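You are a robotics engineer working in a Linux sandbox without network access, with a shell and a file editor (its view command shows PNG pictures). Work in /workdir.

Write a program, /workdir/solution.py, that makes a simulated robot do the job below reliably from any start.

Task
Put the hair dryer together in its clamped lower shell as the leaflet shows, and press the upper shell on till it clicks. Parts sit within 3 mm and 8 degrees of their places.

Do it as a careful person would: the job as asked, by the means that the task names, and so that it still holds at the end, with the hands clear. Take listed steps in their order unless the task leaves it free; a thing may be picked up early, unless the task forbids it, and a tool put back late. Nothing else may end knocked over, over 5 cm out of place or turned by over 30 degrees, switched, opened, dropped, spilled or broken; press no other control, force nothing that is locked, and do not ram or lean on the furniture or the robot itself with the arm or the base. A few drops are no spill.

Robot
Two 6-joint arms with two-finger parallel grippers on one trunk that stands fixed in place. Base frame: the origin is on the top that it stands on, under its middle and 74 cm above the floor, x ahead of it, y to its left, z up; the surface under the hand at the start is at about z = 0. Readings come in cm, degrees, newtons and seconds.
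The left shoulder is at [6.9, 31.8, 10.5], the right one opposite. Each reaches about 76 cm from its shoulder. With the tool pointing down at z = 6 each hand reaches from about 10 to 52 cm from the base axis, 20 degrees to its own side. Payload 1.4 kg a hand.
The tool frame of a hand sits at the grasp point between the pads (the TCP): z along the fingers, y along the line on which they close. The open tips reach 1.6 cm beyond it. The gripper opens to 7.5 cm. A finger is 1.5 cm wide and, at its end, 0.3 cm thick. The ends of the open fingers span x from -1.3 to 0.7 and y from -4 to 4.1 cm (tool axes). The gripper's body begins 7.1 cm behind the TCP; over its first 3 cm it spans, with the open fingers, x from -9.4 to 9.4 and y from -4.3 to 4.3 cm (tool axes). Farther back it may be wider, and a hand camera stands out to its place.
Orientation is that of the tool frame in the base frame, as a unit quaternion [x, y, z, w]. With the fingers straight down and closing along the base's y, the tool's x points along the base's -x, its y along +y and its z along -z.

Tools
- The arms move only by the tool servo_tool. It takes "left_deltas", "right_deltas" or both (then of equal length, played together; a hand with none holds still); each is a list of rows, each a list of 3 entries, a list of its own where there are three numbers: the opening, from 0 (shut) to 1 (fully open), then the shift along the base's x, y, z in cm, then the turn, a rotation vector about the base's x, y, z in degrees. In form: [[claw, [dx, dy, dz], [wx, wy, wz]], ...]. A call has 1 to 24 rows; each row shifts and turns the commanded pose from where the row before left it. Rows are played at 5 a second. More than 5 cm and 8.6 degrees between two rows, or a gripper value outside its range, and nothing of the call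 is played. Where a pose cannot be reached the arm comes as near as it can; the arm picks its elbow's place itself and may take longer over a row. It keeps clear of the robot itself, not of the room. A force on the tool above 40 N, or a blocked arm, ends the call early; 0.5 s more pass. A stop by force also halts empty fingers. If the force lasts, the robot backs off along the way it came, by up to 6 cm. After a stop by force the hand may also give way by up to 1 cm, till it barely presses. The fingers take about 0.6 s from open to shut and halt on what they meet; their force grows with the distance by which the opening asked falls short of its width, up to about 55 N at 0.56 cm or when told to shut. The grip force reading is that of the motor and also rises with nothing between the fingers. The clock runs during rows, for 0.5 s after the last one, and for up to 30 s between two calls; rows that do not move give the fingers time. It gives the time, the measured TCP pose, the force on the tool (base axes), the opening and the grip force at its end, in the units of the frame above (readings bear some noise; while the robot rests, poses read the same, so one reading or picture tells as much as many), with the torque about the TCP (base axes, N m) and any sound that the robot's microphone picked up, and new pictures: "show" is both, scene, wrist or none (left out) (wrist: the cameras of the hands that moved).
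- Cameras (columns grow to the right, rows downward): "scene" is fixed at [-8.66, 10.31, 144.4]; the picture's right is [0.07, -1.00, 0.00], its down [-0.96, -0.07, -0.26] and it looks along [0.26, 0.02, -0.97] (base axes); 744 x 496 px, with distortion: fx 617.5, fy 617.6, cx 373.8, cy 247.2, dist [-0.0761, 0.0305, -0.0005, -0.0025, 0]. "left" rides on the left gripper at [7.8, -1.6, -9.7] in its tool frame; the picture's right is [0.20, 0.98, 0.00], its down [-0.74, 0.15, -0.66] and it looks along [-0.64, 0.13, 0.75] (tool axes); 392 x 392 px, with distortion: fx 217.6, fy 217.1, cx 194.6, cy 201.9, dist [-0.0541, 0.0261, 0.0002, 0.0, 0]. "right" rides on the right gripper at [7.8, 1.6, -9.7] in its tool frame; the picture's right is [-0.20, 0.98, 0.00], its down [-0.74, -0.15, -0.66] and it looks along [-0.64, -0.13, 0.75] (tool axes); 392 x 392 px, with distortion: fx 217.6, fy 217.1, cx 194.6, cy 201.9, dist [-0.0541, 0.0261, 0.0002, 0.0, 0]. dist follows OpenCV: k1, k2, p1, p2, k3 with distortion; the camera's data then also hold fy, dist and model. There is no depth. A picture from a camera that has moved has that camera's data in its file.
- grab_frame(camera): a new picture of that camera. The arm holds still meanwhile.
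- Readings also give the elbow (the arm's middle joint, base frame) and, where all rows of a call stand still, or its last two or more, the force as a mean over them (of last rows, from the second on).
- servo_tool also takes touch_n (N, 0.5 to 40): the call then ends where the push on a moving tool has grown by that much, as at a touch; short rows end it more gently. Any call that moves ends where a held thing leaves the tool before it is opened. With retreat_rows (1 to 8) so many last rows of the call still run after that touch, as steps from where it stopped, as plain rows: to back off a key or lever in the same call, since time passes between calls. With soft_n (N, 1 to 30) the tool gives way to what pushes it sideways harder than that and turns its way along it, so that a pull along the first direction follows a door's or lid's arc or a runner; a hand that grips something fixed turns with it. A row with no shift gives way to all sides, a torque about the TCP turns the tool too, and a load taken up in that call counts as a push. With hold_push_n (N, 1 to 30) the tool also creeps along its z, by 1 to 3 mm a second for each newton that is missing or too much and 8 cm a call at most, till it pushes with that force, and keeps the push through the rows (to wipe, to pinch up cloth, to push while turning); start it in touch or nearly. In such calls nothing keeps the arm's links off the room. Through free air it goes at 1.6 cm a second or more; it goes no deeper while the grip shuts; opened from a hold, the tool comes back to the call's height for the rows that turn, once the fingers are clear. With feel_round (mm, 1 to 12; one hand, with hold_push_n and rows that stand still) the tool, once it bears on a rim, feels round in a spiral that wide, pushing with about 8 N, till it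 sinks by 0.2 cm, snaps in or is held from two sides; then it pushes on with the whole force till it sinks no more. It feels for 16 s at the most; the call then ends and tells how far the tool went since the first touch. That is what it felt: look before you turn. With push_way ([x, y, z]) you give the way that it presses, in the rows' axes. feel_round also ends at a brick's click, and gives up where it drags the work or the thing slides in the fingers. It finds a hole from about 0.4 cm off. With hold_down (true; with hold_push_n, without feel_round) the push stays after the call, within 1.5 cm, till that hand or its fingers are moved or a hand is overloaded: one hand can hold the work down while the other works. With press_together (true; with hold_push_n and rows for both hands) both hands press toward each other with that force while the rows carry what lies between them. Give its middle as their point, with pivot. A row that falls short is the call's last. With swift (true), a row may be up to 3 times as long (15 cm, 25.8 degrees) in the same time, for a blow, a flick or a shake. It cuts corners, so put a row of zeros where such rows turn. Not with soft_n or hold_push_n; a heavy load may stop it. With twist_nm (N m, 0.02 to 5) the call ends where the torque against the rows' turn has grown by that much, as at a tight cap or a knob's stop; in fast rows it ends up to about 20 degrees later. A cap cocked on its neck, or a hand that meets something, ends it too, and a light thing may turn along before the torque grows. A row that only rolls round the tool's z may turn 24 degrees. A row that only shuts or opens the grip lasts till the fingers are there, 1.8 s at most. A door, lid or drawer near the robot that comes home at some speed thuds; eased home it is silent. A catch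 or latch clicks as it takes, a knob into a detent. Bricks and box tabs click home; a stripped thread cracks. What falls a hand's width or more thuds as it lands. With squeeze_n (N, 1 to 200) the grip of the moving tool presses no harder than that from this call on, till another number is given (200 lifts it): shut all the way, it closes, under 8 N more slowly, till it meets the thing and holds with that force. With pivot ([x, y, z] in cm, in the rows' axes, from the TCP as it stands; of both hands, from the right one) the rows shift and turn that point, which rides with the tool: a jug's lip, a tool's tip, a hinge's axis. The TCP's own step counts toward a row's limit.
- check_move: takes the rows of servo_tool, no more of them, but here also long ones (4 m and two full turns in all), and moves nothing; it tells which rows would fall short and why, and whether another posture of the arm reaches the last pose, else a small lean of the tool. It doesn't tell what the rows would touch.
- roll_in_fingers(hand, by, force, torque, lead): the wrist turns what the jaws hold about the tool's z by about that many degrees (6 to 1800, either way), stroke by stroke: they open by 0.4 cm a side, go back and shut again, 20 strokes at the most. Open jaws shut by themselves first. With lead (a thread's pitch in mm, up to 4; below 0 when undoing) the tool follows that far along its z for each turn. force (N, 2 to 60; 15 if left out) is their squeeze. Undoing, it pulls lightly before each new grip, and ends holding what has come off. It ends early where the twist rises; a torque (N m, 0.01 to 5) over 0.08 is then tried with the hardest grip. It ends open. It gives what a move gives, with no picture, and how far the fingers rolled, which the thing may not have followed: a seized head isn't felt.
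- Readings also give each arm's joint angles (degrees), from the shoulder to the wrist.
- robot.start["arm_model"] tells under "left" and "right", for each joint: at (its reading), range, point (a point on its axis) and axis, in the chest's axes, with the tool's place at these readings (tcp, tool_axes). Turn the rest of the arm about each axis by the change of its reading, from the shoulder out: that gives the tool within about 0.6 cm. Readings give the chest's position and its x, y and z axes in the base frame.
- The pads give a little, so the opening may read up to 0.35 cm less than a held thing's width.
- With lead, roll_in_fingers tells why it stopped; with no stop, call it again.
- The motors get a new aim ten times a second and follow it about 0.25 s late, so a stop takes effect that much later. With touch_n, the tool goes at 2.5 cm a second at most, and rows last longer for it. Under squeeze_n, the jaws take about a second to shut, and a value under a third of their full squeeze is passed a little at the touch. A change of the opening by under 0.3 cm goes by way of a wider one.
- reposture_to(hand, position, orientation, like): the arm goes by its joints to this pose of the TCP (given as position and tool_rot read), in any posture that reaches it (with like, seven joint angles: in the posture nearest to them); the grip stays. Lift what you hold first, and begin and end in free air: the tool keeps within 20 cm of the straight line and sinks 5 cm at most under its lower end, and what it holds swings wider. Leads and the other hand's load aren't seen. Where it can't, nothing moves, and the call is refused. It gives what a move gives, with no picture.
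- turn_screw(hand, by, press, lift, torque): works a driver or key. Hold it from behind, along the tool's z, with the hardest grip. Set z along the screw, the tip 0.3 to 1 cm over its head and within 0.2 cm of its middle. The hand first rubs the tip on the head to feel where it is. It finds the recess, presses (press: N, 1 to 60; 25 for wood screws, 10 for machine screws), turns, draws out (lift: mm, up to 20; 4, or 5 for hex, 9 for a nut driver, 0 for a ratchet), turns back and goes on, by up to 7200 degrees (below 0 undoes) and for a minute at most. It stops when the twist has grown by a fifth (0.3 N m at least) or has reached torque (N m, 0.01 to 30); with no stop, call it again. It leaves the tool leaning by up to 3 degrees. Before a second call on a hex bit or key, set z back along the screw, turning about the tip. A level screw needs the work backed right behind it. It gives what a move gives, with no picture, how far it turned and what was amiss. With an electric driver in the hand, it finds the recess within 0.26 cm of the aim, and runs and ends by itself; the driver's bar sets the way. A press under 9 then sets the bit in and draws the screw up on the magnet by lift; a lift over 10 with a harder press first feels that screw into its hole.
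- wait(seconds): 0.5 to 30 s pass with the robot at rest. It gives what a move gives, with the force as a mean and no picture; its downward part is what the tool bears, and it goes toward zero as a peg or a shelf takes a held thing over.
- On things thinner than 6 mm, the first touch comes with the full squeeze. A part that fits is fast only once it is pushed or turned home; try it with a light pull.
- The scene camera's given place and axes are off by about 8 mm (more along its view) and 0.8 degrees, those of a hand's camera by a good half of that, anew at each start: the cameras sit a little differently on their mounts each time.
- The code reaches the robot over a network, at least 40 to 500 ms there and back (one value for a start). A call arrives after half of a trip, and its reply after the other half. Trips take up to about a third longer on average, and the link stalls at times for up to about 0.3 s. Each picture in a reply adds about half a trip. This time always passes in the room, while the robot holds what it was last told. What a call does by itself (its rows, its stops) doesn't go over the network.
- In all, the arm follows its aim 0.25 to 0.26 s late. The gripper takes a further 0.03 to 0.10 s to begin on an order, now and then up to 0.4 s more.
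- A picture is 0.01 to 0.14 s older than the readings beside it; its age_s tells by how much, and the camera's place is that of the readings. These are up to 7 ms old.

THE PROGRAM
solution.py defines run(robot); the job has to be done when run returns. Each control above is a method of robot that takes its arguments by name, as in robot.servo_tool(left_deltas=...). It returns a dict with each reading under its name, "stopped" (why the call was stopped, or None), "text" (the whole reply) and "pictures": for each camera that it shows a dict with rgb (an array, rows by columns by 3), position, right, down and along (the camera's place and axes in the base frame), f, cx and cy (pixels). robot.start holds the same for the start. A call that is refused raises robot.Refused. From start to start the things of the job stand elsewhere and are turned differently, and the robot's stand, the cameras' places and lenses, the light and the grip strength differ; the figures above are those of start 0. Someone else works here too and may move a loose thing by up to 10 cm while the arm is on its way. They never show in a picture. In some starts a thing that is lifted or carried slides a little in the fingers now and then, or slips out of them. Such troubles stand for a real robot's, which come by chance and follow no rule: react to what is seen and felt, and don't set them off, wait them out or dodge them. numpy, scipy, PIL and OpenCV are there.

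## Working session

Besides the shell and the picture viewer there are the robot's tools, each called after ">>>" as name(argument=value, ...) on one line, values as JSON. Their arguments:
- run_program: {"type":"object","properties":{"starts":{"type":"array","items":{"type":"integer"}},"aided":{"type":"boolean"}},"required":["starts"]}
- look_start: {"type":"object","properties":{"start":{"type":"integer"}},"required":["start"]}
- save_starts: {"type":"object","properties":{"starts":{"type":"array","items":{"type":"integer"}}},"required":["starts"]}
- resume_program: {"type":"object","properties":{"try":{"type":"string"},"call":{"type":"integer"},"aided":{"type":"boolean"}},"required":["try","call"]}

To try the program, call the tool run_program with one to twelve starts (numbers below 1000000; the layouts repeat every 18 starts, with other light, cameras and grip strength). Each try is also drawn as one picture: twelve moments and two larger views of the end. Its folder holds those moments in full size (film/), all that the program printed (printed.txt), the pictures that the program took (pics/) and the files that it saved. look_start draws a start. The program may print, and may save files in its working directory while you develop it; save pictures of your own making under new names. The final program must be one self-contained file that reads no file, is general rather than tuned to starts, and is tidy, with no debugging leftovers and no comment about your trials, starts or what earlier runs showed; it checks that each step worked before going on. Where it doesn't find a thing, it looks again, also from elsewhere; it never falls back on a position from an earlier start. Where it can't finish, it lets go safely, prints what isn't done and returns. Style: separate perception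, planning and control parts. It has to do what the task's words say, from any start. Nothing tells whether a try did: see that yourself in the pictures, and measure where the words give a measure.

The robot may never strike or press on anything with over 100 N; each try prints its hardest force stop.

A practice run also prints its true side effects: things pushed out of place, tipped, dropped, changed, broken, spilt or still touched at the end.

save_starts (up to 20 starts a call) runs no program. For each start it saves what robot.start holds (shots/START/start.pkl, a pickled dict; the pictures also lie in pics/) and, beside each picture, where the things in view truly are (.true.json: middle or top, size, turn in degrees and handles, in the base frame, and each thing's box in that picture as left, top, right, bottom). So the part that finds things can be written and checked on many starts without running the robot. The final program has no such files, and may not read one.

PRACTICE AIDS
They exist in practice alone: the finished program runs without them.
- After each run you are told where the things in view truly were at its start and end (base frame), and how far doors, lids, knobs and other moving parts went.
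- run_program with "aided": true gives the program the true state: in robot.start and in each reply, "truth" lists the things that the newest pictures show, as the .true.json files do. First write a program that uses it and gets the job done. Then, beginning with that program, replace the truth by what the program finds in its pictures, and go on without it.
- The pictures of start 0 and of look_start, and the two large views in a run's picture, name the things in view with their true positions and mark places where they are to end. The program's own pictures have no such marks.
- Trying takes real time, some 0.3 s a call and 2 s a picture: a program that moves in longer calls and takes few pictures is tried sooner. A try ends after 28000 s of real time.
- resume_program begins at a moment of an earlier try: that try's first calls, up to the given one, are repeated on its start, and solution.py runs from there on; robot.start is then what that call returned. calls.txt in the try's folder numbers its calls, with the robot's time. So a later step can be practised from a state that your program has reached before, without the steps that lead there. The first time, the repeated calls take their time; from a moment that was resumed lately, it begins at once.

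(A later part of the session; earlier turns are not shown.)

```bash
cd /workdir && cat dev/trace_.py && cat src/50_planning.py
```

```text
"""dev wrapper: logs calls, pictures and world snapshots; drivers"""
import pickle, time, copy, os, traceback, numpy as np, sys
np.set_printoptions(precision=2, suppress=True, linewidth=190)
class Tap:
    def __init__(s, robot):
        s._r, s.start, s.Refused, s.n, s.f, s.truth, s.last = robot, robot.start, robot.Refused, 0, open('calls.pkl', 'wb'), {}, robot.start
        s.note('start', {}, robot.start)
    def note(s, name, kw, r):
        for t in r.get('truth', []): s.truth[t['name']] = t
        pickle.dump((name, kw, r), s.f); s.f.flush(); s.last = r
    def __getattr__(s, name):
        def call(**kw):
            r = getattr(s._r, name)(**kw); s.n += 1; s.note(name, kw, r)
            if r.get('stopped'): print('   [%d] STOPPED' % s.n, r['stopped'])
            for l in r.get('text','').splitlines():
                if any(x in l for x in ('sound','heard','click','thud','crack','microphone')): print('   [%d]' % s.n, l)
            return r
        return call
def drive(S, robot, name, arg):
    import importlib, drivers
    tap = Tap(robot); t = time.process_time()
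    try: getattr(drivers, name)(S, tap, arg)
    except Exception: traceback.print_exc(file=sys.stdout)
    import resource
    print('calls', tap.n, 'cpu %.0f s' % (time.process_time() - t), 'robot time', tap.last.get('t'), 'MB', resource.getrusage(0).ru_maxrss // 1024)
def load(run):
    out = []
    with open(f'/workdir/runs/{run}/calls.pkl', 'rb') as f:
        while True:
            try: out.append(pickle.load(f))
            except EOFError: return out

# ======================================================================================================================
# Planning
# ======================================================================================================================

PARK = np.array([0., -30, 0, -35, 0, 0])
CRUISE = 9.        # no loose part is that tall
UNKNOWN = 27.5     # nor is the leaflet
HOVER = 3.5
ROOM = 2.5         # degrees that are kept from the joints' limits ...
EASE = 6.          # ... and where there is a free choice
SNUG = FULL_OPENING - .45    # round anything wider the fingers are set down one after the other
TILTS = grid(range(-180, 180, 90), (0, 10, 20, 30, 40, 43, 47, 50, 60, 70, 80)).sum(1)


def other_hand(hand):
    return HANDS[hand == HANDS[0]]


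def raised(T, height):
    """A tool pose drawn back by that much, as nearly upward as open fingers can leave a part."""
    closing = T[..., :3, 1]
    way = np.where(abs(closing[..., 2:]) < .85, unit([0, 0, 1] - closing * closing[..., 2:]), -T[..., :3, 2])
    return shift(*np.moveaxis(height * way, -1, 0)) @ T


def subdivided(hand, corners, step):
    """Postures along a broken line in joint space, `step` cm or 2.6 times as many degrees apart at the most."""
    path = [corners[0]]
    for a, b in zip(corners, corners[1:]):
        poses = tool_pose(hand, np.linspace(a, b, 9))
        moves = difference(poses[:-1], poses[1:])
        size = max(8 * length(moves[:, :3]).max(), 8 * length(moves[:, 3:]).max() / 2.6, abs(b - a).max() / 3.5)
        path += list(np.linspace(a, b, int(np.ceil(size / step)) + 1)[1:])


class Space:
    """The room that one arm has, with what it holds."""
    MARGIN = .7    # kept by all but the fingers and their load
    ALOOF = 1.8    # the arm's own control keeps its hand that far from its base and upper arm

    def __init__(self, world, hand, opening=None, but=(), loaded=True, other=None):
        self.world, self.hand, self.blocks = world, hand, world.blocks(but)
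        self.opening = world.opening[hand] if opening is None else opening
        self.other = (world.balls(other_hand(hand)) if other is None
                      else robot_balls(other_hand(hand), other, FULL_OPENING))
        self.floor = 0 if LEAFLET in world.known else UNKNOWN
        part = world.held(hand) if loaded else None
        self.load = ([np.insert(apply(world.belief.local(part.name), thinned(part.mesh.points, 80)), 3, .05, 1)]
                     if part else [])

    def measure(self, q, opening=None, margin=MARGIN):
        """For each posture, the least gap to anything and the height of the hand's lowest point."""
        centres, radii = robot_balls(self.hand, q, self.opening if opening is None else opening, self.load)
        upper, wrist, index = len(LINK_BALLS[0]) + len(LINK_BALLS[1]), ARM_BALL_COUNT, np.arange(len(radii))
        kept = radii + np.where(index == CAMERA_BALL_INDEX, -.4, self.ALOOF)
        own = length(centres[:, wrist:, None] - centres[:, None, :upper + 2]) - kept[wrist:, None] - radii[:upper + 2]

        radii = radii + margin * (index < BLUNT_BALL_COUNT)
        lowest = (centres[:, upper:, 2] - radii[upper:]).min(1)
        walls = self.world.wall_distance(centres[:, upper - 2:]) - radii[upper - 2:]
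        gaps = [own.min((1, 2)), lowest - self.floor, walls.min(1) + 2]

        points, sizes = centres[:, upper - 3:], radii[upper - 3:]
        low, high = points.min((0, 1)) - 9, points.max((0, 1)) + 9
        for block in self.blocks:
            if length(block.T[:3, 3] - np.clip(block.T[:3, 3], low, high)) < length(block.half):
                gaps.append((block.distance(points) - sizes).min(1))
        near = length(self.other[0] - np.clip(self.other[0], low, high)) < self.other[1]
        if near.any():
            gaps.append((length(points[:, :, None] - self.other[0][near]) - sizes[:, None]
                         - self.other[1][near]).min((1, 2)) - 1)
        return np.min(gaps, 0), lowest

    def gaps(self, q, *options):
        return np.concatenate([self.measure(q[k:k + 64], *options)[0] for k in range(0, len(q), 64)])

    def way_out(self, q):
        """Postures that take the hand straight up from q, leaning where that is needed to reach."""
        (gap,), (lowest,) = self.measure(q[None])
        T, heights = tool_pose(self.hand, q), np.arange(0, min(CRUISE + 1.5 - lowest, 12), .7)
        best, merit = q[None], -np.inf
        if len(heights) < 2 or self.floor:
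            return best
        outward, room = -rz(q[0])[:3, 1], partial(self.world.belief.room, self.hand)
        for lean, axis in [(0, outward)] + [(lean, axis) for lean in (12, 24, 36)
                                            for axis in (T[:3, 1], -T[:3, 1], outward)]:
            steps = np.c_[0 * heights, 0 * heights, heights, np.outer(lean * np.clip((heights - 1) / 8, 0, 1), axis)]
            path = joint_angles(self.hand, stepped(T, steps))
            path = path[:np.argmin(np.r_[room(path) > min(ROOM, room(q)) - .5, False])]
            gaps, lows = self.measure(path) if len(path) else ([], [])
            count = np.argmin(np.r_[np.greater(gaps, min(gap, .4) - .15), False])
            if count and min(lows[count - 1], CRUISE) + min(gaps[count - 1], 1.5) - lean / 30 > merit:
                best, merit = path[:count], min(lows[count - 1], CRUISE) + min(gaps[count - 1], 1.5) - lean / 30
            if merit > CRUISE:
                break
        return best

    def shortfall(self, corners):
        """By how much a way fails to keep its distance. Near its ends it may be as close and as low as they are."""
        path = subdivided(self.hand, corners, 1.5)
        gaps, lows = self.measure(path)
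        steps = np.arange(len(path))
        need_gap = np.minimum(1.5, np.minimum(gaps[0] + .1 * steps, gaps[-1] + .1 * steps[::-1]) - .3)
        need_low = np.minimum(CRUISE, np.minimum(lows[0] + .3 * steps, lows[-1] + .3 * steps[::-1]) - 1.5)
        return max((need_gap - gaps).max(), (need_low - lows).max() / 3)

    def path(self, start, goal):
        """Postures from start to goal, one for each row of a move, or None."""
        ends = tool_pose(self.hand, np.array([start, goal]))
        near = length(ends[0, :3, 3] - ends[1, :3, 3]) < 10 and abs(goal - start).max() < 40
        if near and self.shortfall([start, goal]) <= 0:
            return subdivided(self.hand, [start, goal], 1.5)
        out, back = self.way_out(start), self.way_out(goal)[::-1]
        a, b = out[-1], back[0]

        def drawn_in(q, share):
            return q + share * (PARK - q) * [0, 1, 1, 1, 1, 0]
        shares = sorted(grid(*[(0, .12, .3, .6, 1)] * 2).tolist(), key=sum)
        ways = [[a, drawn_in(a, first), drawn_in(b, second), b] for first, second in shares]
        for _ in range(120):
            p, r = (drawn_in(q, self.world.rng.uniform()) + self.world.rng.normal(0, [15, 10, 10, 10, 10, 30])
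                    for q in (a, b))
            ways += [[a, p, r, b]] * bool(joint_room(np.array([p, r])).min() > EASE)
        way, least = None, 1.4
        for other in ways:
            if least > 0 and (shortfall := self.shortfall(other)) < least:
                way, least = other, shortfall
        if way is None:
            return None
        return np.vstack([out[:-1:2], subdivided(self.hand, way, 2.4 if self.load else 3.), back[:0:-2][::-1]])


def free_opening(world, hand, part, T, width, gap):
    """How far the fingers may be open round a part at a grip and above it, keeping that gap to other things."""
    way, space = joint_angles(hand, raised(T, np.c_[[0, 1, 2, HOVER]])), Space(world, hand, but=[part], loaded=False)
    openings = np.minimum(width + np.array([2.2, 1.5, 1., .7, .5]), FULL_OPENING)
    return next((opening for opening in openings if space.gaps(way, opening, 0).min() > gap), openings[-1])


def camera_poses(world, hand, q):
    return tool_pose(hand, q) @ world.belief.local((hand, 'mount'))


def view_worth(cameras, cells):
    """How well hand cameras at those poses see each cell of the table, if nothing is in the way."""
    P = apply(inv(cameras), np.insert(cells, 2, 0, 1))
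    x, y = np.moveaxis(P[..., :2] / np.maximum(P[..., 2:], .1), -1, 0)
    in_view = (abs(x) < .8) & (y > -.85) & (y < -.05)
    return in_view * np.clip(215 * cameras[:, 2:3, 3] / np.square(P).sum(-1), 0, 6) ** 2


def aimed_postures(world, hand, targets, distances):
    """Random postures in which a hand's camera looks at the targets from those distances."""
    count, rng = len(distances), world.rng
    azimuth = np.degrees(np.arctan2(*(targets - BASE[hand]).T[1::-1]))
    swing, pitch, side, roll = rng.uniform([-30, -70, -40, -115], [30, 15, 40, 115], (count, 4)).T
    rays = unit(np.c_[rng.uniform([-.3, -.55], [.3, -.2], (count, 2)), np.ones(count)]) * distances[:, None]
    T = rz(azimuth + swing) @ ry(pitch) @ rx(side) @ rz(roll) @ DOWN
    T[:, :3, 3] = targets - (T[:, :3, :3] @ apply(world.belief.local((hand, 'mount')), rays)[..., None])[..., 0]
    return joint_angles(hand, T)


def survey_views(world, hand, count):
    """Postures whose pictures add most to the top view. The older a picture is, the less it counts."""
    cells = TopView.CELLS[::10, ::10].reshape(-1, 2)
    wanted = (world.wall_distance(cells) > -3 - 20 * (LEAFLET not in world.known)) & (cells[:, 0] > 0)
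    wanted &= length(cells - BASE[hand][:2]) < np.minimum(length(cells - BASE[other_hand(hand)][:2]) + 15, 75)
    if LEAFLET in world.known:
        wanted &= BEHIND_LEAFLET.placed(world.pose(LEAFLET)).distance(np.insert(cells, 2, 1, 1)) > 0
    targets = np.insert(world.rng.choice(cells[wanted], 20000), 2, 0, 1)
    q = aimed_postures(world, hand, targets, world.rng.uniform(25, 65, len(targets)))
    q = q[(joint_room(q) > EASE) & (tool_pose(hand, q)[:, 2, 3] > 14)]
    seen = world.overview.layer(0)[1][::10, ::10].ravel()[wanted]
    worth = view_worth(camera_poses(world, hand, q), cells[wanted])
    for picture in world.survey:
        seen = .9 * seen + view_worth(picture.pose[None], cells[wanted])[0] if picture.gripper else seen
    space, views = Space(world, hand, other=PARK), []
    for _ in range(count):
        gains = (1 / (seen + 5) - 1 / (seen + worth + 5)).sum(1)
        order = np.argsort(-gains)[:300]
        free = order[space.gaps(q[order]) > 2.5]
        if len(free):
            views.append(q[free[0]])
            seen = seen + worth[free[0]]
    return sorted(views, key=lambda view: view[0])


def close_view(world, hand, target, radius, but=(), avoid=()):
    """Cost and posture of a good look at a target, from another side than the places to avoid; or None."""
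    far = world.rng.uniform(1, 2, 3000)
    q = aimed_postures(world, hand, target, (18 + radius) * far)
    q, far = q[joint_room(q) > EASE], far[joint_room(q) > EASE]
    if not len(q):
        return None
    eyes = camera_poses(world, hand, q)[:, :3, 3]
    sight = unit(eyes - target)
    cost = 2 * far + 6 * (sight[:, 2] - .88) ** 2 + abs(q - world.belief.joints(hand)).sum(1) / 400 + abs(q[:, 5]) / 300
    for place in avoid:
        cost += 3 * np.exp(-np.square(sight - unit(place - target)).sum(1) / .3)
    lines = target + np.linspace(.08, .9, 25)[:, None] * (eyes - target)[:, None]
    centres, radii = robot_balls(hand, q, FULL_OPENING)
    past_arm = length(lines[:, :, None] - centres[:, None, :ARM_BALL_COUNT]) - radii[:ARM_BALL_COUNT]
    cost += (4 * (np.min([block.distance(lines).min(1) for block in world.blocks(but)], 0) < .4)
             + 6 * (past_arm.min((1, 2)) < 2))
    order = np.argsort(cost)[:128]
    gaps, lows = Space(world, hand, other=PARK).measure(q[order])
    cost = cost[order] + np.where((gaps > 1.5) & (lows > CRUISE - 1), 0, np.inf)
    return (cost.min(), q[order[cost.argmin()]]) if np.isfinite(cost.min()) else None


@dataclass(eq=False)
class Grip:
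    T: np.ndarray        # the tool's pose in the part's frame
    width: float
    cost: float
    taken: bool = False  # a grip that is already taken may come nearer to the limits


@dataclass(eq=False)
class Step:
    """Where a hand is to take hold of a part, or to let go of the one that it holds."""
    hand: str
    tool: np.ndarray
    width: float
    anchor: Thing        # what takes the part in there; none on the table


def hand_balls(hand, opening):
    return np.vstack([PALM_BALLS, CAMERA_BALL[hand], finger_balls(opening)])


def grips_of(hand, part):
    """All grips that touch a part with the pads alone."""
    grips = []
    for pinch in part.pinches:
        balls = hand_balls(hand, pinch.width + .3)
        for (rank, standoff), side, tilt in product(enumerate(pinch.standoffs), (0, 180), TILTS):
            T = pinch.T @ rz(side) @ ry(tilt) @ shift(-pinch.corner, 0, standoff + TIP) @ DOWN
            gap = min((block.distance(apply(T, balls[:, :3])) - balls[:, 3]).min() for block in part.blocks)
            if abs(tilt) <= 50 if pinch.inside else gap > 0:
                grips.append(Grip(T, pinch.width, pinch.cost + .2 * rank))
    return grips


def table_places(world, part):
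    """Poses in which a part can be put down clear of everything, and what each costs."""
    taken = world.wall_distance(TopView.CELLS) < 4
    for block in world.blocks(but=[part]):
        taken |= block.distance(np.insert(TopView.CELLS, 2, min(block.T[2, 3], 5), -1)) < .3
    clear, bare = distance_transform_edt(~taken, TopView.CELL), world.overview.share('table')
    x, y, yaw = grid(np.arange(10, 68, 5), np.arange(-55, 66, 5),
                     np.arange(0, 180 if part.reversible and not part.round else 360, 30)).T
    usual, present = part.rests[0], part.rest_near(world.pose(part))
    rests = [usual, present, *part.brinks] if abs(present - usual).max() > .5 else [usual]
    places = np.concatenate([shift(x, y) @ rz(yaw) @ shift(*-part.middle(rest)[:2]) @ rest for rest in rests])
    outline = apply(places, thinned(part.mesh.points, 40))[..., :2]
    covered = np.clip((outline - TopView.CELLS[0, 0]) / TopView.CELL, 0, np.subtract(taken.shape, 1))
    at = tuple(np.moveaxis(covered, -1, 0).astype(int))
    free = clear[at].min(1)
    cost = np.exp(-free / 3) + 1.5 * (1 - bare[at].mean(1))
    return places[free > 1.5], cost[free > 1.5]


def press_pose(world, point):
    """The hand that best presses on a point of the dryer, and its pose in the dryer's frame."""
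    lean, side, yaw = grid(range(-30, 31, 10), range(-30, 31, 10), range(0, 360, 30)).T
    poses = shift(*point) @ ry(lean) @ rx(side) @ rz(yaw) @ shift(z=TIP) @ DOWN
    options = []
    for hand in HANDS:
        q = joint_angles(hand, shift(z=np.array([[0], [HOVER]])) @ world.pose(LOWER_SHELL) @ poses)
        room = joint_room(q).min(0)
        cost = (np.hypot(lean, side) / 20 + np.exp(-room / 8) + abs(q[0, :, 5]) / 200
                + length(world.pose(LOWER_SHELL)[:3, 3] - BASE[hand]) / 50)
        order = [k for k in np.argsort(cost) if room[k] > ROOM + 1][:40]
        if order:
            gaps = Space(world, hand, 0., [UPPER_SHELL, *PARTS], other=PARK).gaps(q[0, order])
            options += [(cost[k], hand, poses[k]) for k, gap in zip(order, gaps) if gap > .5]
    return min(options, key=lambda option: option[0])[1:] if options else None


class Router:
    """Finds the best chain of grips that takes a part to its seat. Between two grips the part is put down.
    A move is a hand with a grip; each has a cost at each place. Steps that have failed before are shunned.
    A hand may come nearer to things than its model allows by `slack`. With `regrip`, a part that is held goes to its
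    seat in that grip only if there is no good way to a fresh one."""
    PUT_DOWN, SHUNNED, STALE = 2., 1.5, 8.

    def __init__(self, world, part, failed=(), slack=.1, regrip=False):
        self.world, self.part, self.failed, self.slack = world, part, failed, slack
        twins, self.twin_costs = part.twins
        spots, spot_costs = table_places(world, part)
        self.anchors = dict.fromkeys(range(len(twins)), LOWER_SHELL)
        if part in DISC_PARTS and RACK in world.known:
            spots = np.concatenate([world.homes(part)[1] @ twins, spots])
            spot_costs = np.r_[self.twin_costs, spot_costs]
            self.anchors.update(dict.fromkeys(range(len(twins), 2 * len(twins)), RACK))
        self.places = np.concatenate([world.pose(LOWER_SHELL) @ part.seat @ twins, spots, world.pose(part) @ twins])
        self.place_costs = np.r_[self.twin_costs, spot_costs + self.PUT_DOWN, np.full(len(twins), np.inf)]
        self.seats, self.spots, self.origins = np.split(np.arange(len(self.places)), [len(twins), -len(twins)])
        self.spaces = {hand: Space(world, hand, but=[part], loaded=False, other=PARK) for hand in HANDS}
        self.moves = [(hand, grip) for hand in HANDS for grip in grips_of(hand, part)]
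        self.fresh = len(self.moves)
        if holder := world.holder(part):
            self.moves += [(holder, Grip(twin @ inv(world.belief.local(part.name)), world.widths[holder], cost, True))
                           for twin, cost in zip(*part.twins)]
        self.costs = np.array([self.reach_costs(*move) for move in self.moves], np.float32)
        self.costs[self.fresh:, self.seats] += self.STALE * regrip
        self.checked = np.zeros(self.costs.shape, bool)

    def postures(self, hand, grip, places):
        """Joint angles at the grip and above it."""
        T = self.places[places] @ grip.T
        return joint_angles(hand, np.array([T, raised(T, HOVER)]))

    def reach_costs(self, hand, grip):
        balls, T = hand_balls(hand, grip.width), self.places @ grip.T
        lean, lowest = 180 - tilt_of(T), (T[:, 2, :3] @ balls[:, :3].T - balls[:, 3]).min(1) + T[:, 2, 3]
        reach = length(T[:, :3, 3] - BASE[hand])
        places = np.flatnonzero((lean < 85) & (lowest > .1 - self.slack - .6 * grip.taken) & (reach < 78))
        room = self.world.belief.room(hand, self.postures(hand, grip, places)).min(0) + 2.5 * grip.taken
        seated = places < len(self.seats)
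        cost = (grip.cost + (.6 + .6 * seated) * (lean[places] / 40) ** 2
                + seated * np.maximum(reach[places] - 52, 0) / 8)
        cost += np.exp(-np.maximum(room - ROOM, 0) / 4)
        for step in self.failed:
            if step.hand == hand and len(places):
                change = difference(step.tool, T[places])
                cost += self.SHUNNED * np.exp(-np.square(change / [3, 3, 3, 25, 25, 25]).sum(1))
        costs = np.full(len(T), np.inf)
        costs[places] = np.where(room > ROOM + 1, cost, np.inf)
        if not self.part.vouched_for(grip.T):
            costs[self.seats] = np.inf
        return costs

    def check(self, move, places):
        """Add the cost of tight room to a move at those places. Tells if there was news."""
        places = places[~self.checked[move, places] & np.isfinite(self.costs[move, places])]
        if len(places):
            hand, grip = self.moves[move]
            q = self.postures(hand, grip, places).reshape(-1, 6)
            opening = grip.width + (1.2 if grip.width > SNUG else .5)
            wide, narrow = (self.spaces[hand].gaps(q, *options).reshape(2, -1).min(0) + .2 * grip.taken
                            for options in ((opening,), (grip.width, .15)))
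            wide = np.minimum(wide, narrow)
            cost = .5 * np.exp(-np.maximum(wide, 0) / .15) + 12 * np.maximum(-wide, 0)
            self.costs[move, places] += np.where(narrow > -self.slack - .4 * grip.taken, cost, np.inf)
            self.checked[move, places] = True
        return len(places) > 0

    def chain(self):
        """Total cost, and the (move, from, to) of each step of the cheapest chain as far as it has been checked."""
        onward, stages = np.full(len(self.places), np.inf), []
        for _ in range(4):
            onward[self.seats] = 0
            totals = self.costs + (self.place_costs + onward).astype(np.float32)
            targets, carried = totals.argmin(1), totals.min(1)
            picks = (self.costs + carried[:, None])[:self.fresh]
            stages.append((targets, picks.argmin(0)))
            onward = picks.min(0)
        held = len(self.moves) > self.fresh
        starts = carried[self.fresh:] if held else onward[self.origins] + self.twin_costs
        steps, place = [], None if held else self.origins[starts.argmin()]
        for targets, picks in stages[::-1]:
            move = self.fresh + starts.argmin() if place is None else picks[place]
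            steps.append((move, place, targets[move]))
            place = targets[move]
            if place in self.seats:
                break
        return starts.min(), steps

    def step(self, move, place):
        hand, grip = self.moves[move]
        return Step(hand, self.places[place] @ grip.T, grip.width, self.anchors.get(place))

    def next_step(self):
        """The first step of the best chain, or None."""
        for _ in range(1500):
            cost, steps = self.chain()
            if not np.isfinite(cost):
                return None
            news = False
            for move, origin, target in steps:
                news |= self.check(move, np.unique([target, *([] if origin is None else [origin])]))
                if news:
                    self.check(move, np.argsort(self.costs[move] + self.place_costs)[:12])
            if not news:
                move, origin, target = steps[0]
                return self.step(move, target if origin is None else origin)
        return None

    def way_down(self):
        """A step that puts the part that is held down anywhere, or None."""
        move = self.fresh + self.twin_costs.argmin()
        self.check(move, self.spots[np.argsort((self.costs[move] + self.place_costs)[self.spots])[:100]])
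        costs = np.where(self.checked[move], self.costs[move] + self.place_costs, np.inf)[self.spots]
        return self.step(move, self.spots[costs.argmin()]) if np.isfinite(costs.min()) else None
```

```bash
cd /workdir && sed -n 1,403p src/20_shapes.py
```

```text
# ======================================================================================================================
# Shapes
# ======================================================================================================================

# Tones that a pixel can have: mean and spread of its log brightness, log red/green and log green/blue, all against
# the table's.
TONES = {
    'table': ((-.1, 0, 0), (.26, .016, .019)), 'shadow': ((-.6, .005, .02), (.25, .025, .04)),
    'cream': ((0, -.02, -.055), (.25, .015, .02)), 'pale': ((.05, -.03, -.105), (.25, .022, .025)),
    'grey': ((-.6, -.055, -.125), (.28, .035, .04)), 'dark': ((-1.35, -.06, -.155), (.4, .06, .08)),
    'blue': ((-.62, -.31, -.325), (.35, .07, .05)), 'tan': ((-.82, .085, .16), (.42, .04, .075)),
    'teal': ((-.72, -.7, -.155), (.42, .21, .06)), 'red': ((-.95, .81, -.02), (.42, .23, .09)),
    'yellow': ((-.6, .145, .87), (.42, .06, .3)), 'amber': ((-.68, .49, .59), (.4, .09, .19)),
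    'orange': ((-1., .68, .32), (.5, .16, .16))}

# Paints of the models: colour in full light and the tones that it shows.
PAINTS = {
    'table': ((188, 184, 156), ('table', 'shadow')), 'cream': ((205, 203, 182), ('cream', 'pale')),
    'felt': ((170, 172, 165), ('pale', 'grey', 'cream')), 'paper': ((215, 215, 200), ('pale',)),
    'print': ((95, 115, 125), ('blue', 'grey', 'dark', 'orange', 'amber', 'tan')),
    'metal': ((135, 135, 135), ('grey', 'pale', 'dark')), 'grey': ((85, 85, 85), ('dark', 'grey')),
    'dark': ((62, 62, 62), ('dark',)), 'black': ((42, 42, 42), ('dark', 'grey')), 'blue': ((75, 112, 140), ('blue',)),
    'tan': ((165, 145, 95), ('tan', 'dark')), 'wire': ((75, 72, 65), ('tan', 'dark', 'grey')),
    'hollow': ((95, 90, 78), ('tan', 'dark', 'grey', 'shadow', 'orange')),
    'teal': ((50, 135, 135), ('teal',)), 'red': ((165, 45, 40), ('red',)), 'yellow': ((200, 165, 40), ('yellow',)),
    'band': ((165, 165, 160), ('teal', 'red', 'yellow', 'grey', 'pale')),
    'amber': ((205, 110, 35), ('amber',)), 'orange': ((180, 75, 35), ('orange', 'amber'))}
PAINT = {name: k for k, name in enumerate(PAINTS)}
PAINT_RGB = np.array([rgb for rgb, _ in PAINTS.values()], float)
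PAINT_TONES = np.array([[tone in tones for tone in TONES] for _, tones in PAINTS.values()], np.float32)


def loft(loops, paint, closed=False):
    """A solid (vertices, triangles, paint) through equally long loops of points."""
    loops = np.asarray(loops, float)
    count, size = loops.shape[:2]
    at = np.arange(count * size).reshape(count, size)
    a, b = (at, np.roll(at, -1, 0)) if closed else (at[:-1], at[1:])
    a1, b1 = np.roll(a, -1, 1), np.roll(b, -1, 1)
    faces = [np.stack([a, a1, b1], -1).reshape(-1, 3), np.stack([a, b1, b], -1).reshape(-1, 3)]
    if not closed:
        cap = np.array([face for k in range(size // 2 - 1)
                        for face in ([k, k + 1, size - 2 - k], [k, size - 2 - k, size - 1 - k])])
        faces += [at[0][cap[:, ::-1]], at[-1][cap]]
    vertices, faces = loops.reshape(-1, 3), np.concatenate(faces)
    return vertices, faces if np.linalg.det(vertices[faces]).sum() > 0 else faces[:, ::-1], PAINT[paint]


def rectangle(xs, ys, z):
    return [(xs[i], ys[j], z) for i, j in ((0, 0), (1, 0), (1, 1), (0, 1))]


def around(half, middle=0.):
    return middle - half, middle + half


def box(xs, ys, zs, paint):
    return loft([rectangle(xs, ys, z) for z in zs], paint)


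def frame(x, y, half_x, half_y, zs, wall, paint):
    """Four walls round a rectangle of those inner half widths."""
    return loft([rectangle(around(half_x + out, x), around(half_y + out, y), z)
                 for out, z in zip((0, 0, wall, wall), zs + zs[::-1])], paint, True)


def rod(profile, paint, sides=24):
    """Solid of revolution about y; the profile holds (y, radius)."""
    a = np.arange(sides) * 2 * np.pi / sides
    return loft([np.c_[r * np.cos(a), np.full(sides, y), r * np.sin(a)] for y, r in profile], paint)


def tube(profile, wall, paint, arc=(0, 360), sides=14):
    """Wall of revolution about y; the profile holds (y, outer radius)."""
    loop = np.array([(y, r - wall) for y, r in profile] + profile[::-1])
    full = arc == (0, 360)
    angles = np.radians(np.linspace(*arc, sides + (not full), endpoint=not full))
    return loft([np.c_[loop[:, 1] * np.cos(a), loop[:, 0], loop[:, 1] * np.sin(a)] for a in angles], paint, full)


def moved(T, *solids):
    return [(apply(T, vertices), faces, paint) for vertices, faces, paint in solids]


class Mesh:
    """Triangles of some solids, with points spread along their edges. Edges of the vague solids are not used."""

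    def __init__(self, solids, vague=(), spacing=.25):
        self.solids = list(solids) + list(vague)
        starts = np.cumsum([0] + [len(vertices) for vertices, _, _ in self.solids])
        self.vertices = np.concatenate([vertices for vertices, _, _ in self.solids])
        self.faces = np.concatenate([faces + k for (_, faces, _), k in zip(self.solids, starts)])
        self.paints = np.concatenate([np.full(len(faces), paint) for _, faces, paint in self.solids])
        a, b, c = self.vertices[self.faces].swapaxes(0, 1)
        self.normals = unit(np.cross(b - a, c - a))
        self.middle = (self.vertices.min(0) + self.vertices.max(0)) / 2
        self.radius = length(self.vertices - self.middle).max()

        halves = np.sort(np.stack([self.faces, np.roll(self.faces, -1, 1)], -1).reshape(-1, 2))
        order = np.lexsort(halves.T)
        ends, sides = halves[order[::2]], (order // 3).reshape(-1, 2)
        bend = (self.normals[sides[:, 0]] * self.normals[sides[:, 1]]).sum(1)
        start, run = self.vertices[ends[:, 0]], self.vertices[ends[:, 1]] - self.vertices[ends[:, 0]]
        used = (bend < .9999) & (ends[:, 0] < starts[len(solids)]) & (length(run) > .3 * spacing)
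        count = np.where(used, np.ceil(length(run) / spacing), 0).astype(int)
        edge = np.repeat(np.arange(len(ends)), count)
        share = (np.arange(len(edge)) - (np.cumsum(count) - count)[edge] + .5) / count[edge]
        self.points = start[edge] + run[edge] * share[:, None]
        self.runs = run[edge] / count[edge, None]
        self.sides, self.sharp = sides[edge], bend[edge] < .8


@dataclass
class Block:
    """A box, or a cylinder along y, that a hand has to keep out of."""
    T: np.ndarray
    half: np.ndarray
    round: bool = False

    def placed(self, T):
        return Block(T @ self.T, self.half, self.round)

    def distance(self, points):
        p = abs(apply(inv(self.T), points))
        beyond = (np.stack([np.hypot(p[..., 0], p[..., 2]), p[..., 1]], -1) - self.half[:2] if self.round
                  else p - self.half)
        return length(np.maximum(beyond, 0)) + np.minimum(beyond.max(-1), 0)


def block(xs, ys, zs, round=False):
    limits = np.array([xs, ys, zs], float)
    return Block(shift(*limits.mean(1)), abs(limits[:, 1] - limits[:, 0]) / 2, round)


def drum(radius, ys, z=0.):
    return block(around(radius), ys, around(radius, z), True)


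@dataclass
class Pinch:
    """A way to hold a part: the fingers close along the y of T, and their tips stop one of `standoffs` short of it.
    They lean about that axis, which lies `corner` from the middle of their width."""
    T: np.ndarray
    width: float
    standoffs: tuple
    cost: float = 0.
    corner: float = 0.
    inside: bool = False     # one finger reaches into the part


@dataclass(eq=False)
class Thing:
    name: str
    mesh: Mesh
    blocks: list
    rests: list = field(default_factory=lambda: [shift()])   # the ways it can lie on the table, the usual one first
    seat: np.ndarray = None      # its place in the dryer
    entry: float = 0.            # how far above its place it first meets the lower shell
    pinches: tuple = ()
    props: list = field(default_factory=list)                # the ways it can lean on something
    brinks: list = field(default_factory=list)               # poses from which it settles into its usual rest
    reversible: bool = False     # it also fits turned by 180 degrees about z
    round: bool = False          # it also fits rolled about y
    lookalike: bool = False      # it looks much the same when turned by 180 degrees about z, but does not fit so
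    mimic: np.ndarray = None     # a turn between two of its rests that only its width tells
    clarity: float = .82         # how well its mesh agrees with a good picture of it
    sure: float = .85            # the quality of a fit that leaves no doubt

    def middle(self, T):
        return apply(T, self.mesh.middle)

    @cached_property
    def twins(self):
        """The turns that make no difference to the part, and what each costs."""
        yaw, roll = grid((0, 180)[:1 + self.reversible], np.arange(-180, 180, 10) if self.round else (0,)).T
        return rz(yaw) @ ry(roll), abs(roll) / 100 + self.round * yaw / 60

    def rest_near(self, T):
        """The way of lying on the table that is most like a pose."""
        axes = [1] if self.round else [0, 1, 2]
        return min(self.rests, key=lambda rest: round(length((rest - T)[2, axes]) / .7))

    def span(self, grip):
        """The part's extent along the line on which a grip closes."""
        return np.ptp(apply(inv(grip), self.mesh.vertices)[:, 1])

    def as_felt(self, grip, width, opening):
        """A grip and its width, put right by the opening at which the fingers have stopped."""
        if self.mimic is not None:
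            turned = min(self.mimic @ grip, inv(self.mimic) @ grip, key=lambda T: sum(self.rests)[2] @ T[:, 2])
            other = self.span(turned)
            if abs(other - PADS_GIVE - opening) < abs(width - PADS_GIVE - opening) - .05:
                return turned, other
        return grip, width

    def skew(self, grip):
        """The angle by which a grip is askew on a small part, which may then swivel between the pads."""
        return 0. if self.round or self.mesh.radius > 3 else np.degrees(np.arccos(min(abs(grip[:3, 1]).max(), 1)))

    def vouched_for(self, grip):
        """Whether a grip leaves no doubt how the part sits in it: it is square, and its width rules out the mimic."""
        telling = self.mimic is None or abs(self.span(self.mimic @ grip) - self.span(grip)) > .1
        return telling and self.skew(grip) <= 10

    def misfit(self, T):
        """Distance and angle between a pose in the dryer's frame and the part's place."""
        off = inv(self.seat) @ T
        ways = (off, off @ rz(180))[:1 + self.reversible]
        cosine = max(way[1, 1] if self.round else (np.trace(way) - 2) / 2 for way in ways)
        return length((T - self.seat)[:3, 3] * [1, 1, .75]), np.degrees(np.arccos(np.clip(cosine, -1, 1)))


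def gripper_mesh(hand, opening):
    side = 1 if hand == 'left' else -1
    fingers = [loft([rectangle((back, front), (s * (opening / 2 + inner), s * (opening / 2 + outer)), z)
                     for z, back, front, inner, outer in FINGER], 'grey') for s in (-1, 1)]
    carriage = np.array([opening / 2 - 3.5, opening / 2 + 2.4])
    return Mesh(fingers, [box((-9.4, .9), around(4.3), (-10, -7.1), 'dark'),
                          box((-1.5, .7), side * carriage, (-7.2, -6.1), 'dark'),
                          box((-9.4, -6.5), -side * carriage, (-7.2, -6.1), 'dark')])


AXIS_Z, BEDDED_Z, FLOOR_Z, PLATE_Z, TRAY_Z = 5.27, 5.18, 4.05, .6, .3
BARREL = [(-5.01, 4.01), (2.3, 4.01), (4.95, 3.05), (6.5, 2.98), (11.1, 2.98)]
NOZZLE = [(11.1, 2.98), (12.5, 2.98)]
HANDLE_END, HANDLE_HALF, HANDLE_WALL = -16.63, 1.8, .255
POCKETS = {'cool-air button': (-5.62, .755, 1.162), 'heat switch': (-7.93, .755, 1.162),
           'speed switch': (-10.24, .755, 1.162), 'capacitor': (-12.76, .61, .957)}
CLAMPS = [limits for s in (-1, 1) for limits in (((-14.02, -12.09), (s * 1.89, s * 3.17), (PLATE_Z, 4.45)),
                                                 ((s * 2.85, s * 4.15), (8.29, 9.99), (PLATE_Z, 3.99)))]
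NESTS = [(10.5, -3.5, 2.17, 2.78, 1.68), (11.45, 5.93, 3., 2.1, 2.2)]
DISCS = {'nozzle grille': (shift(-1, -5, 3), 2.56, 11.845, 'metal'),
         'lint filter': (shift(0, 0, 4.1), 3.6, -3.115, 'felt'),
         'intake grille': (shift(0, 5, 4.1), 3.6, -4.32, 'grey')}


def lower_shell():
    plate = (-17.55, 5.45), (-6.4, 13.6), (0, PLATE_Z)
    lower, inner = (180, 360), HANDLE_HALF - HANDLE_WALL
    ribs = [tube([(y - .1, r), (y + .1, r)], .33, 'metal', lower)
            for r, ys in ((3.65, (-4.7, -3.94, -3.5, -2.73, -2.195, 2.19)), (2.64, (5.345, 11.125, 11.47, 12.22)))
            for y in ys]
    solids = [box(*plate, 'blue'), *moved(shift(z=AXIS_Z), tube(BARREL, .35, 'black', lower), *ribs),
              box((HANDLE_END, -3.8), around(inner), (3.75, FLOOR_Z), 'black'),
              box((HANDLE_END, HANDLE_END + HANDLE_WALL), around(.645), (FLOOR_Z, 4.65), 'black'),
              *(box(*clamp, 'orange') for clamp in CLAMPS)]
    for s in (-1, 1):
        solids += [box((HANDLE_END, -3.9), (s * inner, s * HANDLE_HALF), (3.75, AXIS_Z), 'black'),
                   box((HANDLE_END, HANDLE_END + HANDLE_WALL), (s * .645, s * inner), (FLOOR_Z, AXIS_Z), 'black'),
                   box(around(.1, -15.62), (s * .7, s * inner), (FLOOR_Z, 5.19), 'metal')]
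    solids += [frame(x, 0, a, b, (FLOOR_Z, 4.7), .2, 'metal') for x, a, b in POCKETS.values()]
    blocks = [block(*plate), block(around(4.01), (-5.01, 3.6), (1.3, AXIS_Z)),
              block(around(3.), (3.6, 12.45), (2.3, AXIS_Z)), block((HANDLE_END, -4), around(HANDLE_HALF), (3.75, 4.7)),
              *(block(*clamp) for clamp in CLAMPS),
              block((HANDLE_END, -15.5), around(HANDLE_HALF), (3.75, AXIS_Z)),
              *(block((HANDLE_END, -4), (s * inner, s * HANDLE_HALF), (3.75, AXIS_Z)) for s in (-1, 1))]
    return Thing('lower shell', Mesh(solids, moved(shift(z=AXIS_Z), tube(NOZZLE, .35, 'metal', lower))), blocks)


def rack():
    """A plate with three holders for the discs and two nests."""
    boxes = [((-5.5, 16.5), (-7.98, 10.45), (0, TRAY_Z)), (around(2.47, -1), around(.59, -5), (TRAY_Z, 1.8)),
             *((around(3.27), around(.59, y), (TRAY_Z, 2.2)) for y in (0, 5))]
    nests = [frame(x, y, a, b, (TRAY_Z, top), .25, 'blue') for x, y, a, b, top in NESTS]
    blocks = [block(*limits) for limits in boxes]
    blocks += [block(around(a + .25, x), around(b + .25, y), (TRAY_Z, top)) for x, y, a, b, top in NESTS]
    return Thing('rack', Mesh([box(*limits, 'blue') for limits in boxes] + nests), blocks)


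def leaflet():
    """An A3 sheet that leans back from its lower edge, with the outlines of its ten pictures."""
    pictures = [[(1.5, 22.2), (6.6, 23.3), (8.5, 18), (3.2, 17)], [(9.8, 17.6), (17, 20.5), (17, 14.1), (10.8, 14.1)],
                [(17.5, 20), (22.8, 21.5), (24.6, 16.3), (19.2, 15.2)],
                [(27.4, 18.4), (33, 20.5), (33, 14.1), (28.5, 14.1)],
                [(33.5, 20), (38.8, 21.5), (40.6, 16.3), (35.2, 15.2)], [(1, 1), (16.9, 1), (15, 10.7), (1, 10.7)],
                [(17.5, 7), (23, 9.5), (24.8, 3.5), (19.3, 2.2)], [(25.4, 8.8), (31, 10.4), (32.6, 5), (27.2, 3.7)],
                [(33.5, 2.4), (40.7, 2.4), (40.7, 10.8), (33.5, 10.8)]]
    sheet = (0, .3), around(21), (0, 29.7)
    prints = [loft([[(x, 21 - u, v) for u, v in corners] for x in (-.03, .02)], 'print') for corners in pictures]
    blocks = [block((0, 2), around(21), (0, 29.7)).placed(ry(27)), block((3, 19.3), around(21), (0, 5)),
              block((8, 14), around(21), (0, 15))]
    return Thing('leaflet', Mesh(moved(ry(27), box(*sheet, 'paper'), *prints), spacing=.6), blocks, clarity=.62)


def box_rests(low, high):
    """Lying on each of a box's faces, upright first."""
    corners = grid(*zip(low, high))
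    return [shift(z=-apply(R, corners)[:, 2].min()) @ R for R in (rx(0), ry(90), ry(-90), rx(90), rx(-90), rx(180))]


def askew(T, size, standoff, yaws):
    """Pinches across the corners of a box, for places where the hand cannot be set square to it."""
    return [Pinch(T @ rz(side * yaw), size[0] * np.sin(yaw * DEG) + size[1] * np.cos(yaw * DEG), (standoff,), 4.)
            for yaw in yaws for side in (-1, 1)]


def heater():
    fins = [solid for angle in (30, 90, 150)
            for solid in moved(ry(angle), box(around(2.6), around(2.7), around(.04), 'tan'))]
    turns = np.linspace(-3.5, 3.5, 85)
    angle = 2 * np.pi * turns - 1.57
    wire = [np.c_[(2.45 + out) * np.sin(angle), .689 * turns + along, (2.45 + out) * np.cos(angle)]
            for out, along in ((.12, 0), (0, .12), (-.12, 0), (0, -.12))]
    rests = [shift(z=2.6) @ ry(roll) for roll in range(0, 180, 30)] + [shift(z=2.7) @ rx(90)]
    pinches = Pinch(shift(), 5.4, (.7,)), Pinch(rz(90), 5.2, (-.9,), 3)
    return Thing('heater coil', Mesh(fins + [loft(np.stack(wire, 1), 'wire')]), [drum(2.6, around(2.7))], rests,
                 shift(0, 8.235, BEDDED_Z), 1.3, pinches, reversible=True, round=True, clarity=.6, sure=.68)


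def fan():
    mesh = Mesh([tube([(-2.01, 3.63), (2.01, 3.63)], .23, 'cream', sides=36),
                 rod([(1.7, 1.35), (3.25, 1.35)], 'metal')],
                [rod([(-1.2, 3.1), (0, 3.1)], 'orange'), rod([(-1.85, 1.1), (1.7, 1.1)], 'orange'),
                 rod([(0, 3.2), (1.2, 3.2)], 'hollow'), tube([(-1.9, 3.37), (1.9, 3.37)], .03, 'hollow', sides=36)])
    rests = [shift(z=3.6), shift(z=2) @ rx(90), shift(z=3.3) @ rx(-90)]
    pinches = (Pinch(shift(), 4., (1.9,)), Pinch(shift(y=2.8) @ rz(90), 2.7, (-.35, -.7), 2),
               Pinch(shift(y=-1.3) @ rz(90), 7.2, (-.4,), 6))
    return Thing('fan motor', mesh, [drum(3.6, around(2)), drum(1.35, (2, 3.4))], rests, shift(0, -.04, BEDDED_Z), 1.5,
                 pinches, round=True, lookalike=True, clarity=.68)


def disc(name):
    _, radius, y, paint = DISCS[name]
    across = (Pinch(shift(y=-.1) @ rz(90), 2 * radius, (0.,), 1.5),
              *(Pinch(shift(y=-.1) @ rz(90), 2 * radius, (0.,), 3, corner) for corner in (-.6, .67)))
    props = [shift(z=radius * np.sin(lean * DEG) + .2) @ rx(90 - lean) for lean in range(16, 90, 16)]
    return Thing(name, Mesh([rod([(-.2, radius), (.2, radius)], paint, 36)]), [drum(radius, around(.2))],
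                 [shift(z=.2) @ rx(90)], shift(0, y, BEDDED_Z), 1.5, (Pinch(shift(), .4, (radius - 1.,)), *across),
                 props, reversible=True, round=True, sure=.78)


def switch(name, paint, round_knob=False):
    body, knob = (around(.7), around(1.1), around(.95)), (around(.35 + .07 * round_knob), around(.42), (.95, 2.15))
    cap = moved(rx(90), rod([(.95, .42), (2.15, .42)], paint, 16)) if round_knob else [box(*knob, paint)]
    standoffs = -.1, .05, .2, .35
    pinches = (Pinch(shift(z=1.55), .84, standoffs), Pinch(shift(z=1.55) @ rz(90), 2 * knob[0][1], standoffs, .1),
               Pinch(shift(), 2.2, (.5, -.3), 2.5), Pinch(rz(90), 1.4, (.1, -.4), 3),
               *askew(shift(z=1.55), (.7, .84), -.1, (30, 60)))
    band = box(around(.71), around(1.11), (.6, .84), 'band')
    return Thing(name, Mesh([box(*body, paint), band, *cap], spacing=.15),
                 [block(*body[:2], (-.95, 1.25)), block(*knob)], box_rests((-.7, -1.1, -.95), (.7, 1.1, 2.15))[:5],
                 shift(POCKETS[name][0], 0, FLOOR_Z + .95), .65, pinches, reversible=True)


def capacitor():
    body = around(.55), around(.9), around(1.05)
    pinches = Pinch(shift(), 1.8, (.35, -.3)), Pinch(rz(90), 1.1, (.2, -.4), .6), *askew(shift(), (1.1, 1.8), .2, (25,))
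    return Thing('capacitor', Mesh([box(*body, 'amber')], spacing=.15), [block(*body)],
                 box_rests(*np.transpose(body))[:5], shift(POCKETS['capacitor'][0], 0, FLOOR_Z + 1.05), .65,
                 pinches, reversible=True, mimic=rx(90))


def sleeve():
    flange = around(.245), around(1.08), around(1.18)
    stubs = moved(rz(-90), rod([(-2.6, .42), (-1.08, .6), (2.01, .6)], 'grey', 16))
    rests = [shift(z=z + .02 * bool(tip)) @ ry(tip) @ rx(roll)
             for roll, z in ((0, 1.18), (90, 1.08)) for tip in (0, 16, -16)]
    pinches = (Pinch(shift(), 2.16, (.45, .15, -.4)), Pinch(rx(90), 2.36, (.15,), 1.),
               Pinch(shift(-.3) @ rz(90), 4.6, (-.45, -.15), 1.5),
               Pinch(ry(16) @ shift(-.3, 0, -.35) @ rz(90), 4.7, (-.45, -.2), 4.),
               *askew(shift(), (.49, 2.16), .15, (25,)))
    return Thing('cord sleeve', Mesh([box(*flange, 'grey'), *stubs], spacing=.15),
                 [block(*flange), drum(.6, (-2.6, 2.)).placed(rz(-90))], rests,
                 shift(-16.03, 0, FLOOR_Z + 1.18), 1.2, pinches,
                 brinks=[shift(z=1.53) @ rx(roll) for roll in (-25, 25)], lookalike=True, mimic=rx(90))


def upper_shell():
    upper, xs, slot, top = (0, 180), (-16.7, -3.9), (-11., -4.88), 1.5
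    inside = (xs[0] + .3, xs[1] - .3), around(HANDLE_HALF - .3)
    handle = loft([rectangle(xs, around(HANDLE_HALF), 0), rectangle(xs, around(HANDLE_HALF), top),
                   rectangle(slot, around(.6), top), rectangle(slot, around(.6), top - .3),
                   rectangle(*inside, top - .3), rectangle(*inside, 0)], 'black', True)
    mesh = Mesh([tube(BARREL, .35, 'black', upper), handle, tube(NOZZLE, .35, 'metal', upper)], spacing=.35)
    rim = [Pinch(ry(roll) @ shift(0, -3.7, 3.7) @ rx(90 - dip), .75, (0.,), 6 + dip / 8, inside=True)
           for roll in (-20, 0, 20) for dip in (8, 16)]
    return Thing('upper shell', mesh,
                 [drum(4., (-5.01, 3.6)), drum(3., (3.6, 12.45)), block(xs, around(HANDLE_HALF), (0, top))],
                 [shift()], shift(z=AXIS_Z), 1.9,
                 (Pinch(shift(-7.5, 0, .35), 3.6, (0., .2)), Pinch(shift(-11, 0, .35), 3.6, (0., .2), .5),
                  Pinch(shift(0, 8, .35) @ rz(90), 5.96, (0.,), 4), *rim))


LOWER_SHELL, RACK, LEAFLET, UPPER_SHELL = lower_shell(), rack(), leaflet(), upper_shell()

# In the leaflet's order.
PARTS = [heater(), fan(), disc('nozzle grille'), disc('lint filter'), disc('intake grille'),
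         switch('cool-air button', 'teal', round_knob=True), switch('heat switch', 'red'),
         switch('speed switch', 'yellow'), capacitor(), sleeve(), UPPER_SHELL]

PRESS_POINTS = [(0, 0, AXIS_Z + 4), (-13.5, 0, AXIS_Z + 1.5), (0, 8, AXIS_Z + 3), (0, 0, AXIS_Z + 4)]
DISC_PARTS = [part for part in PARTS if part.name in DISCS]
FULL_RACK = Thing('rack', Mesh(RACK.mesh.solids + [solid for part in DISC_PARTS
                                                   for solid in moved(DISCS[part.name][0], *part.mesh.solids)]), [])

BEHIND_LEAFLET = block((0, 60), around(21), (0, 5))

# What belongs to the robot's stand: the post of its head and the plates under its arms.
POST_BALLS = np.array([[0, 0, 2, 5.5], [0, 0, 7, 4.5]] + [[-.36 * z, 0, 10 + z, 2.8] for z in range(0, 50, 3)])
STAND = [block(around(5.5), around(5.5), (0, 10)), block((-12, 3.5), around(3.5), (0, 90)),
         *(block(around(4, base[0]), around(10.2, base[1]), (0, .6)) for base in BASE.values())]
```

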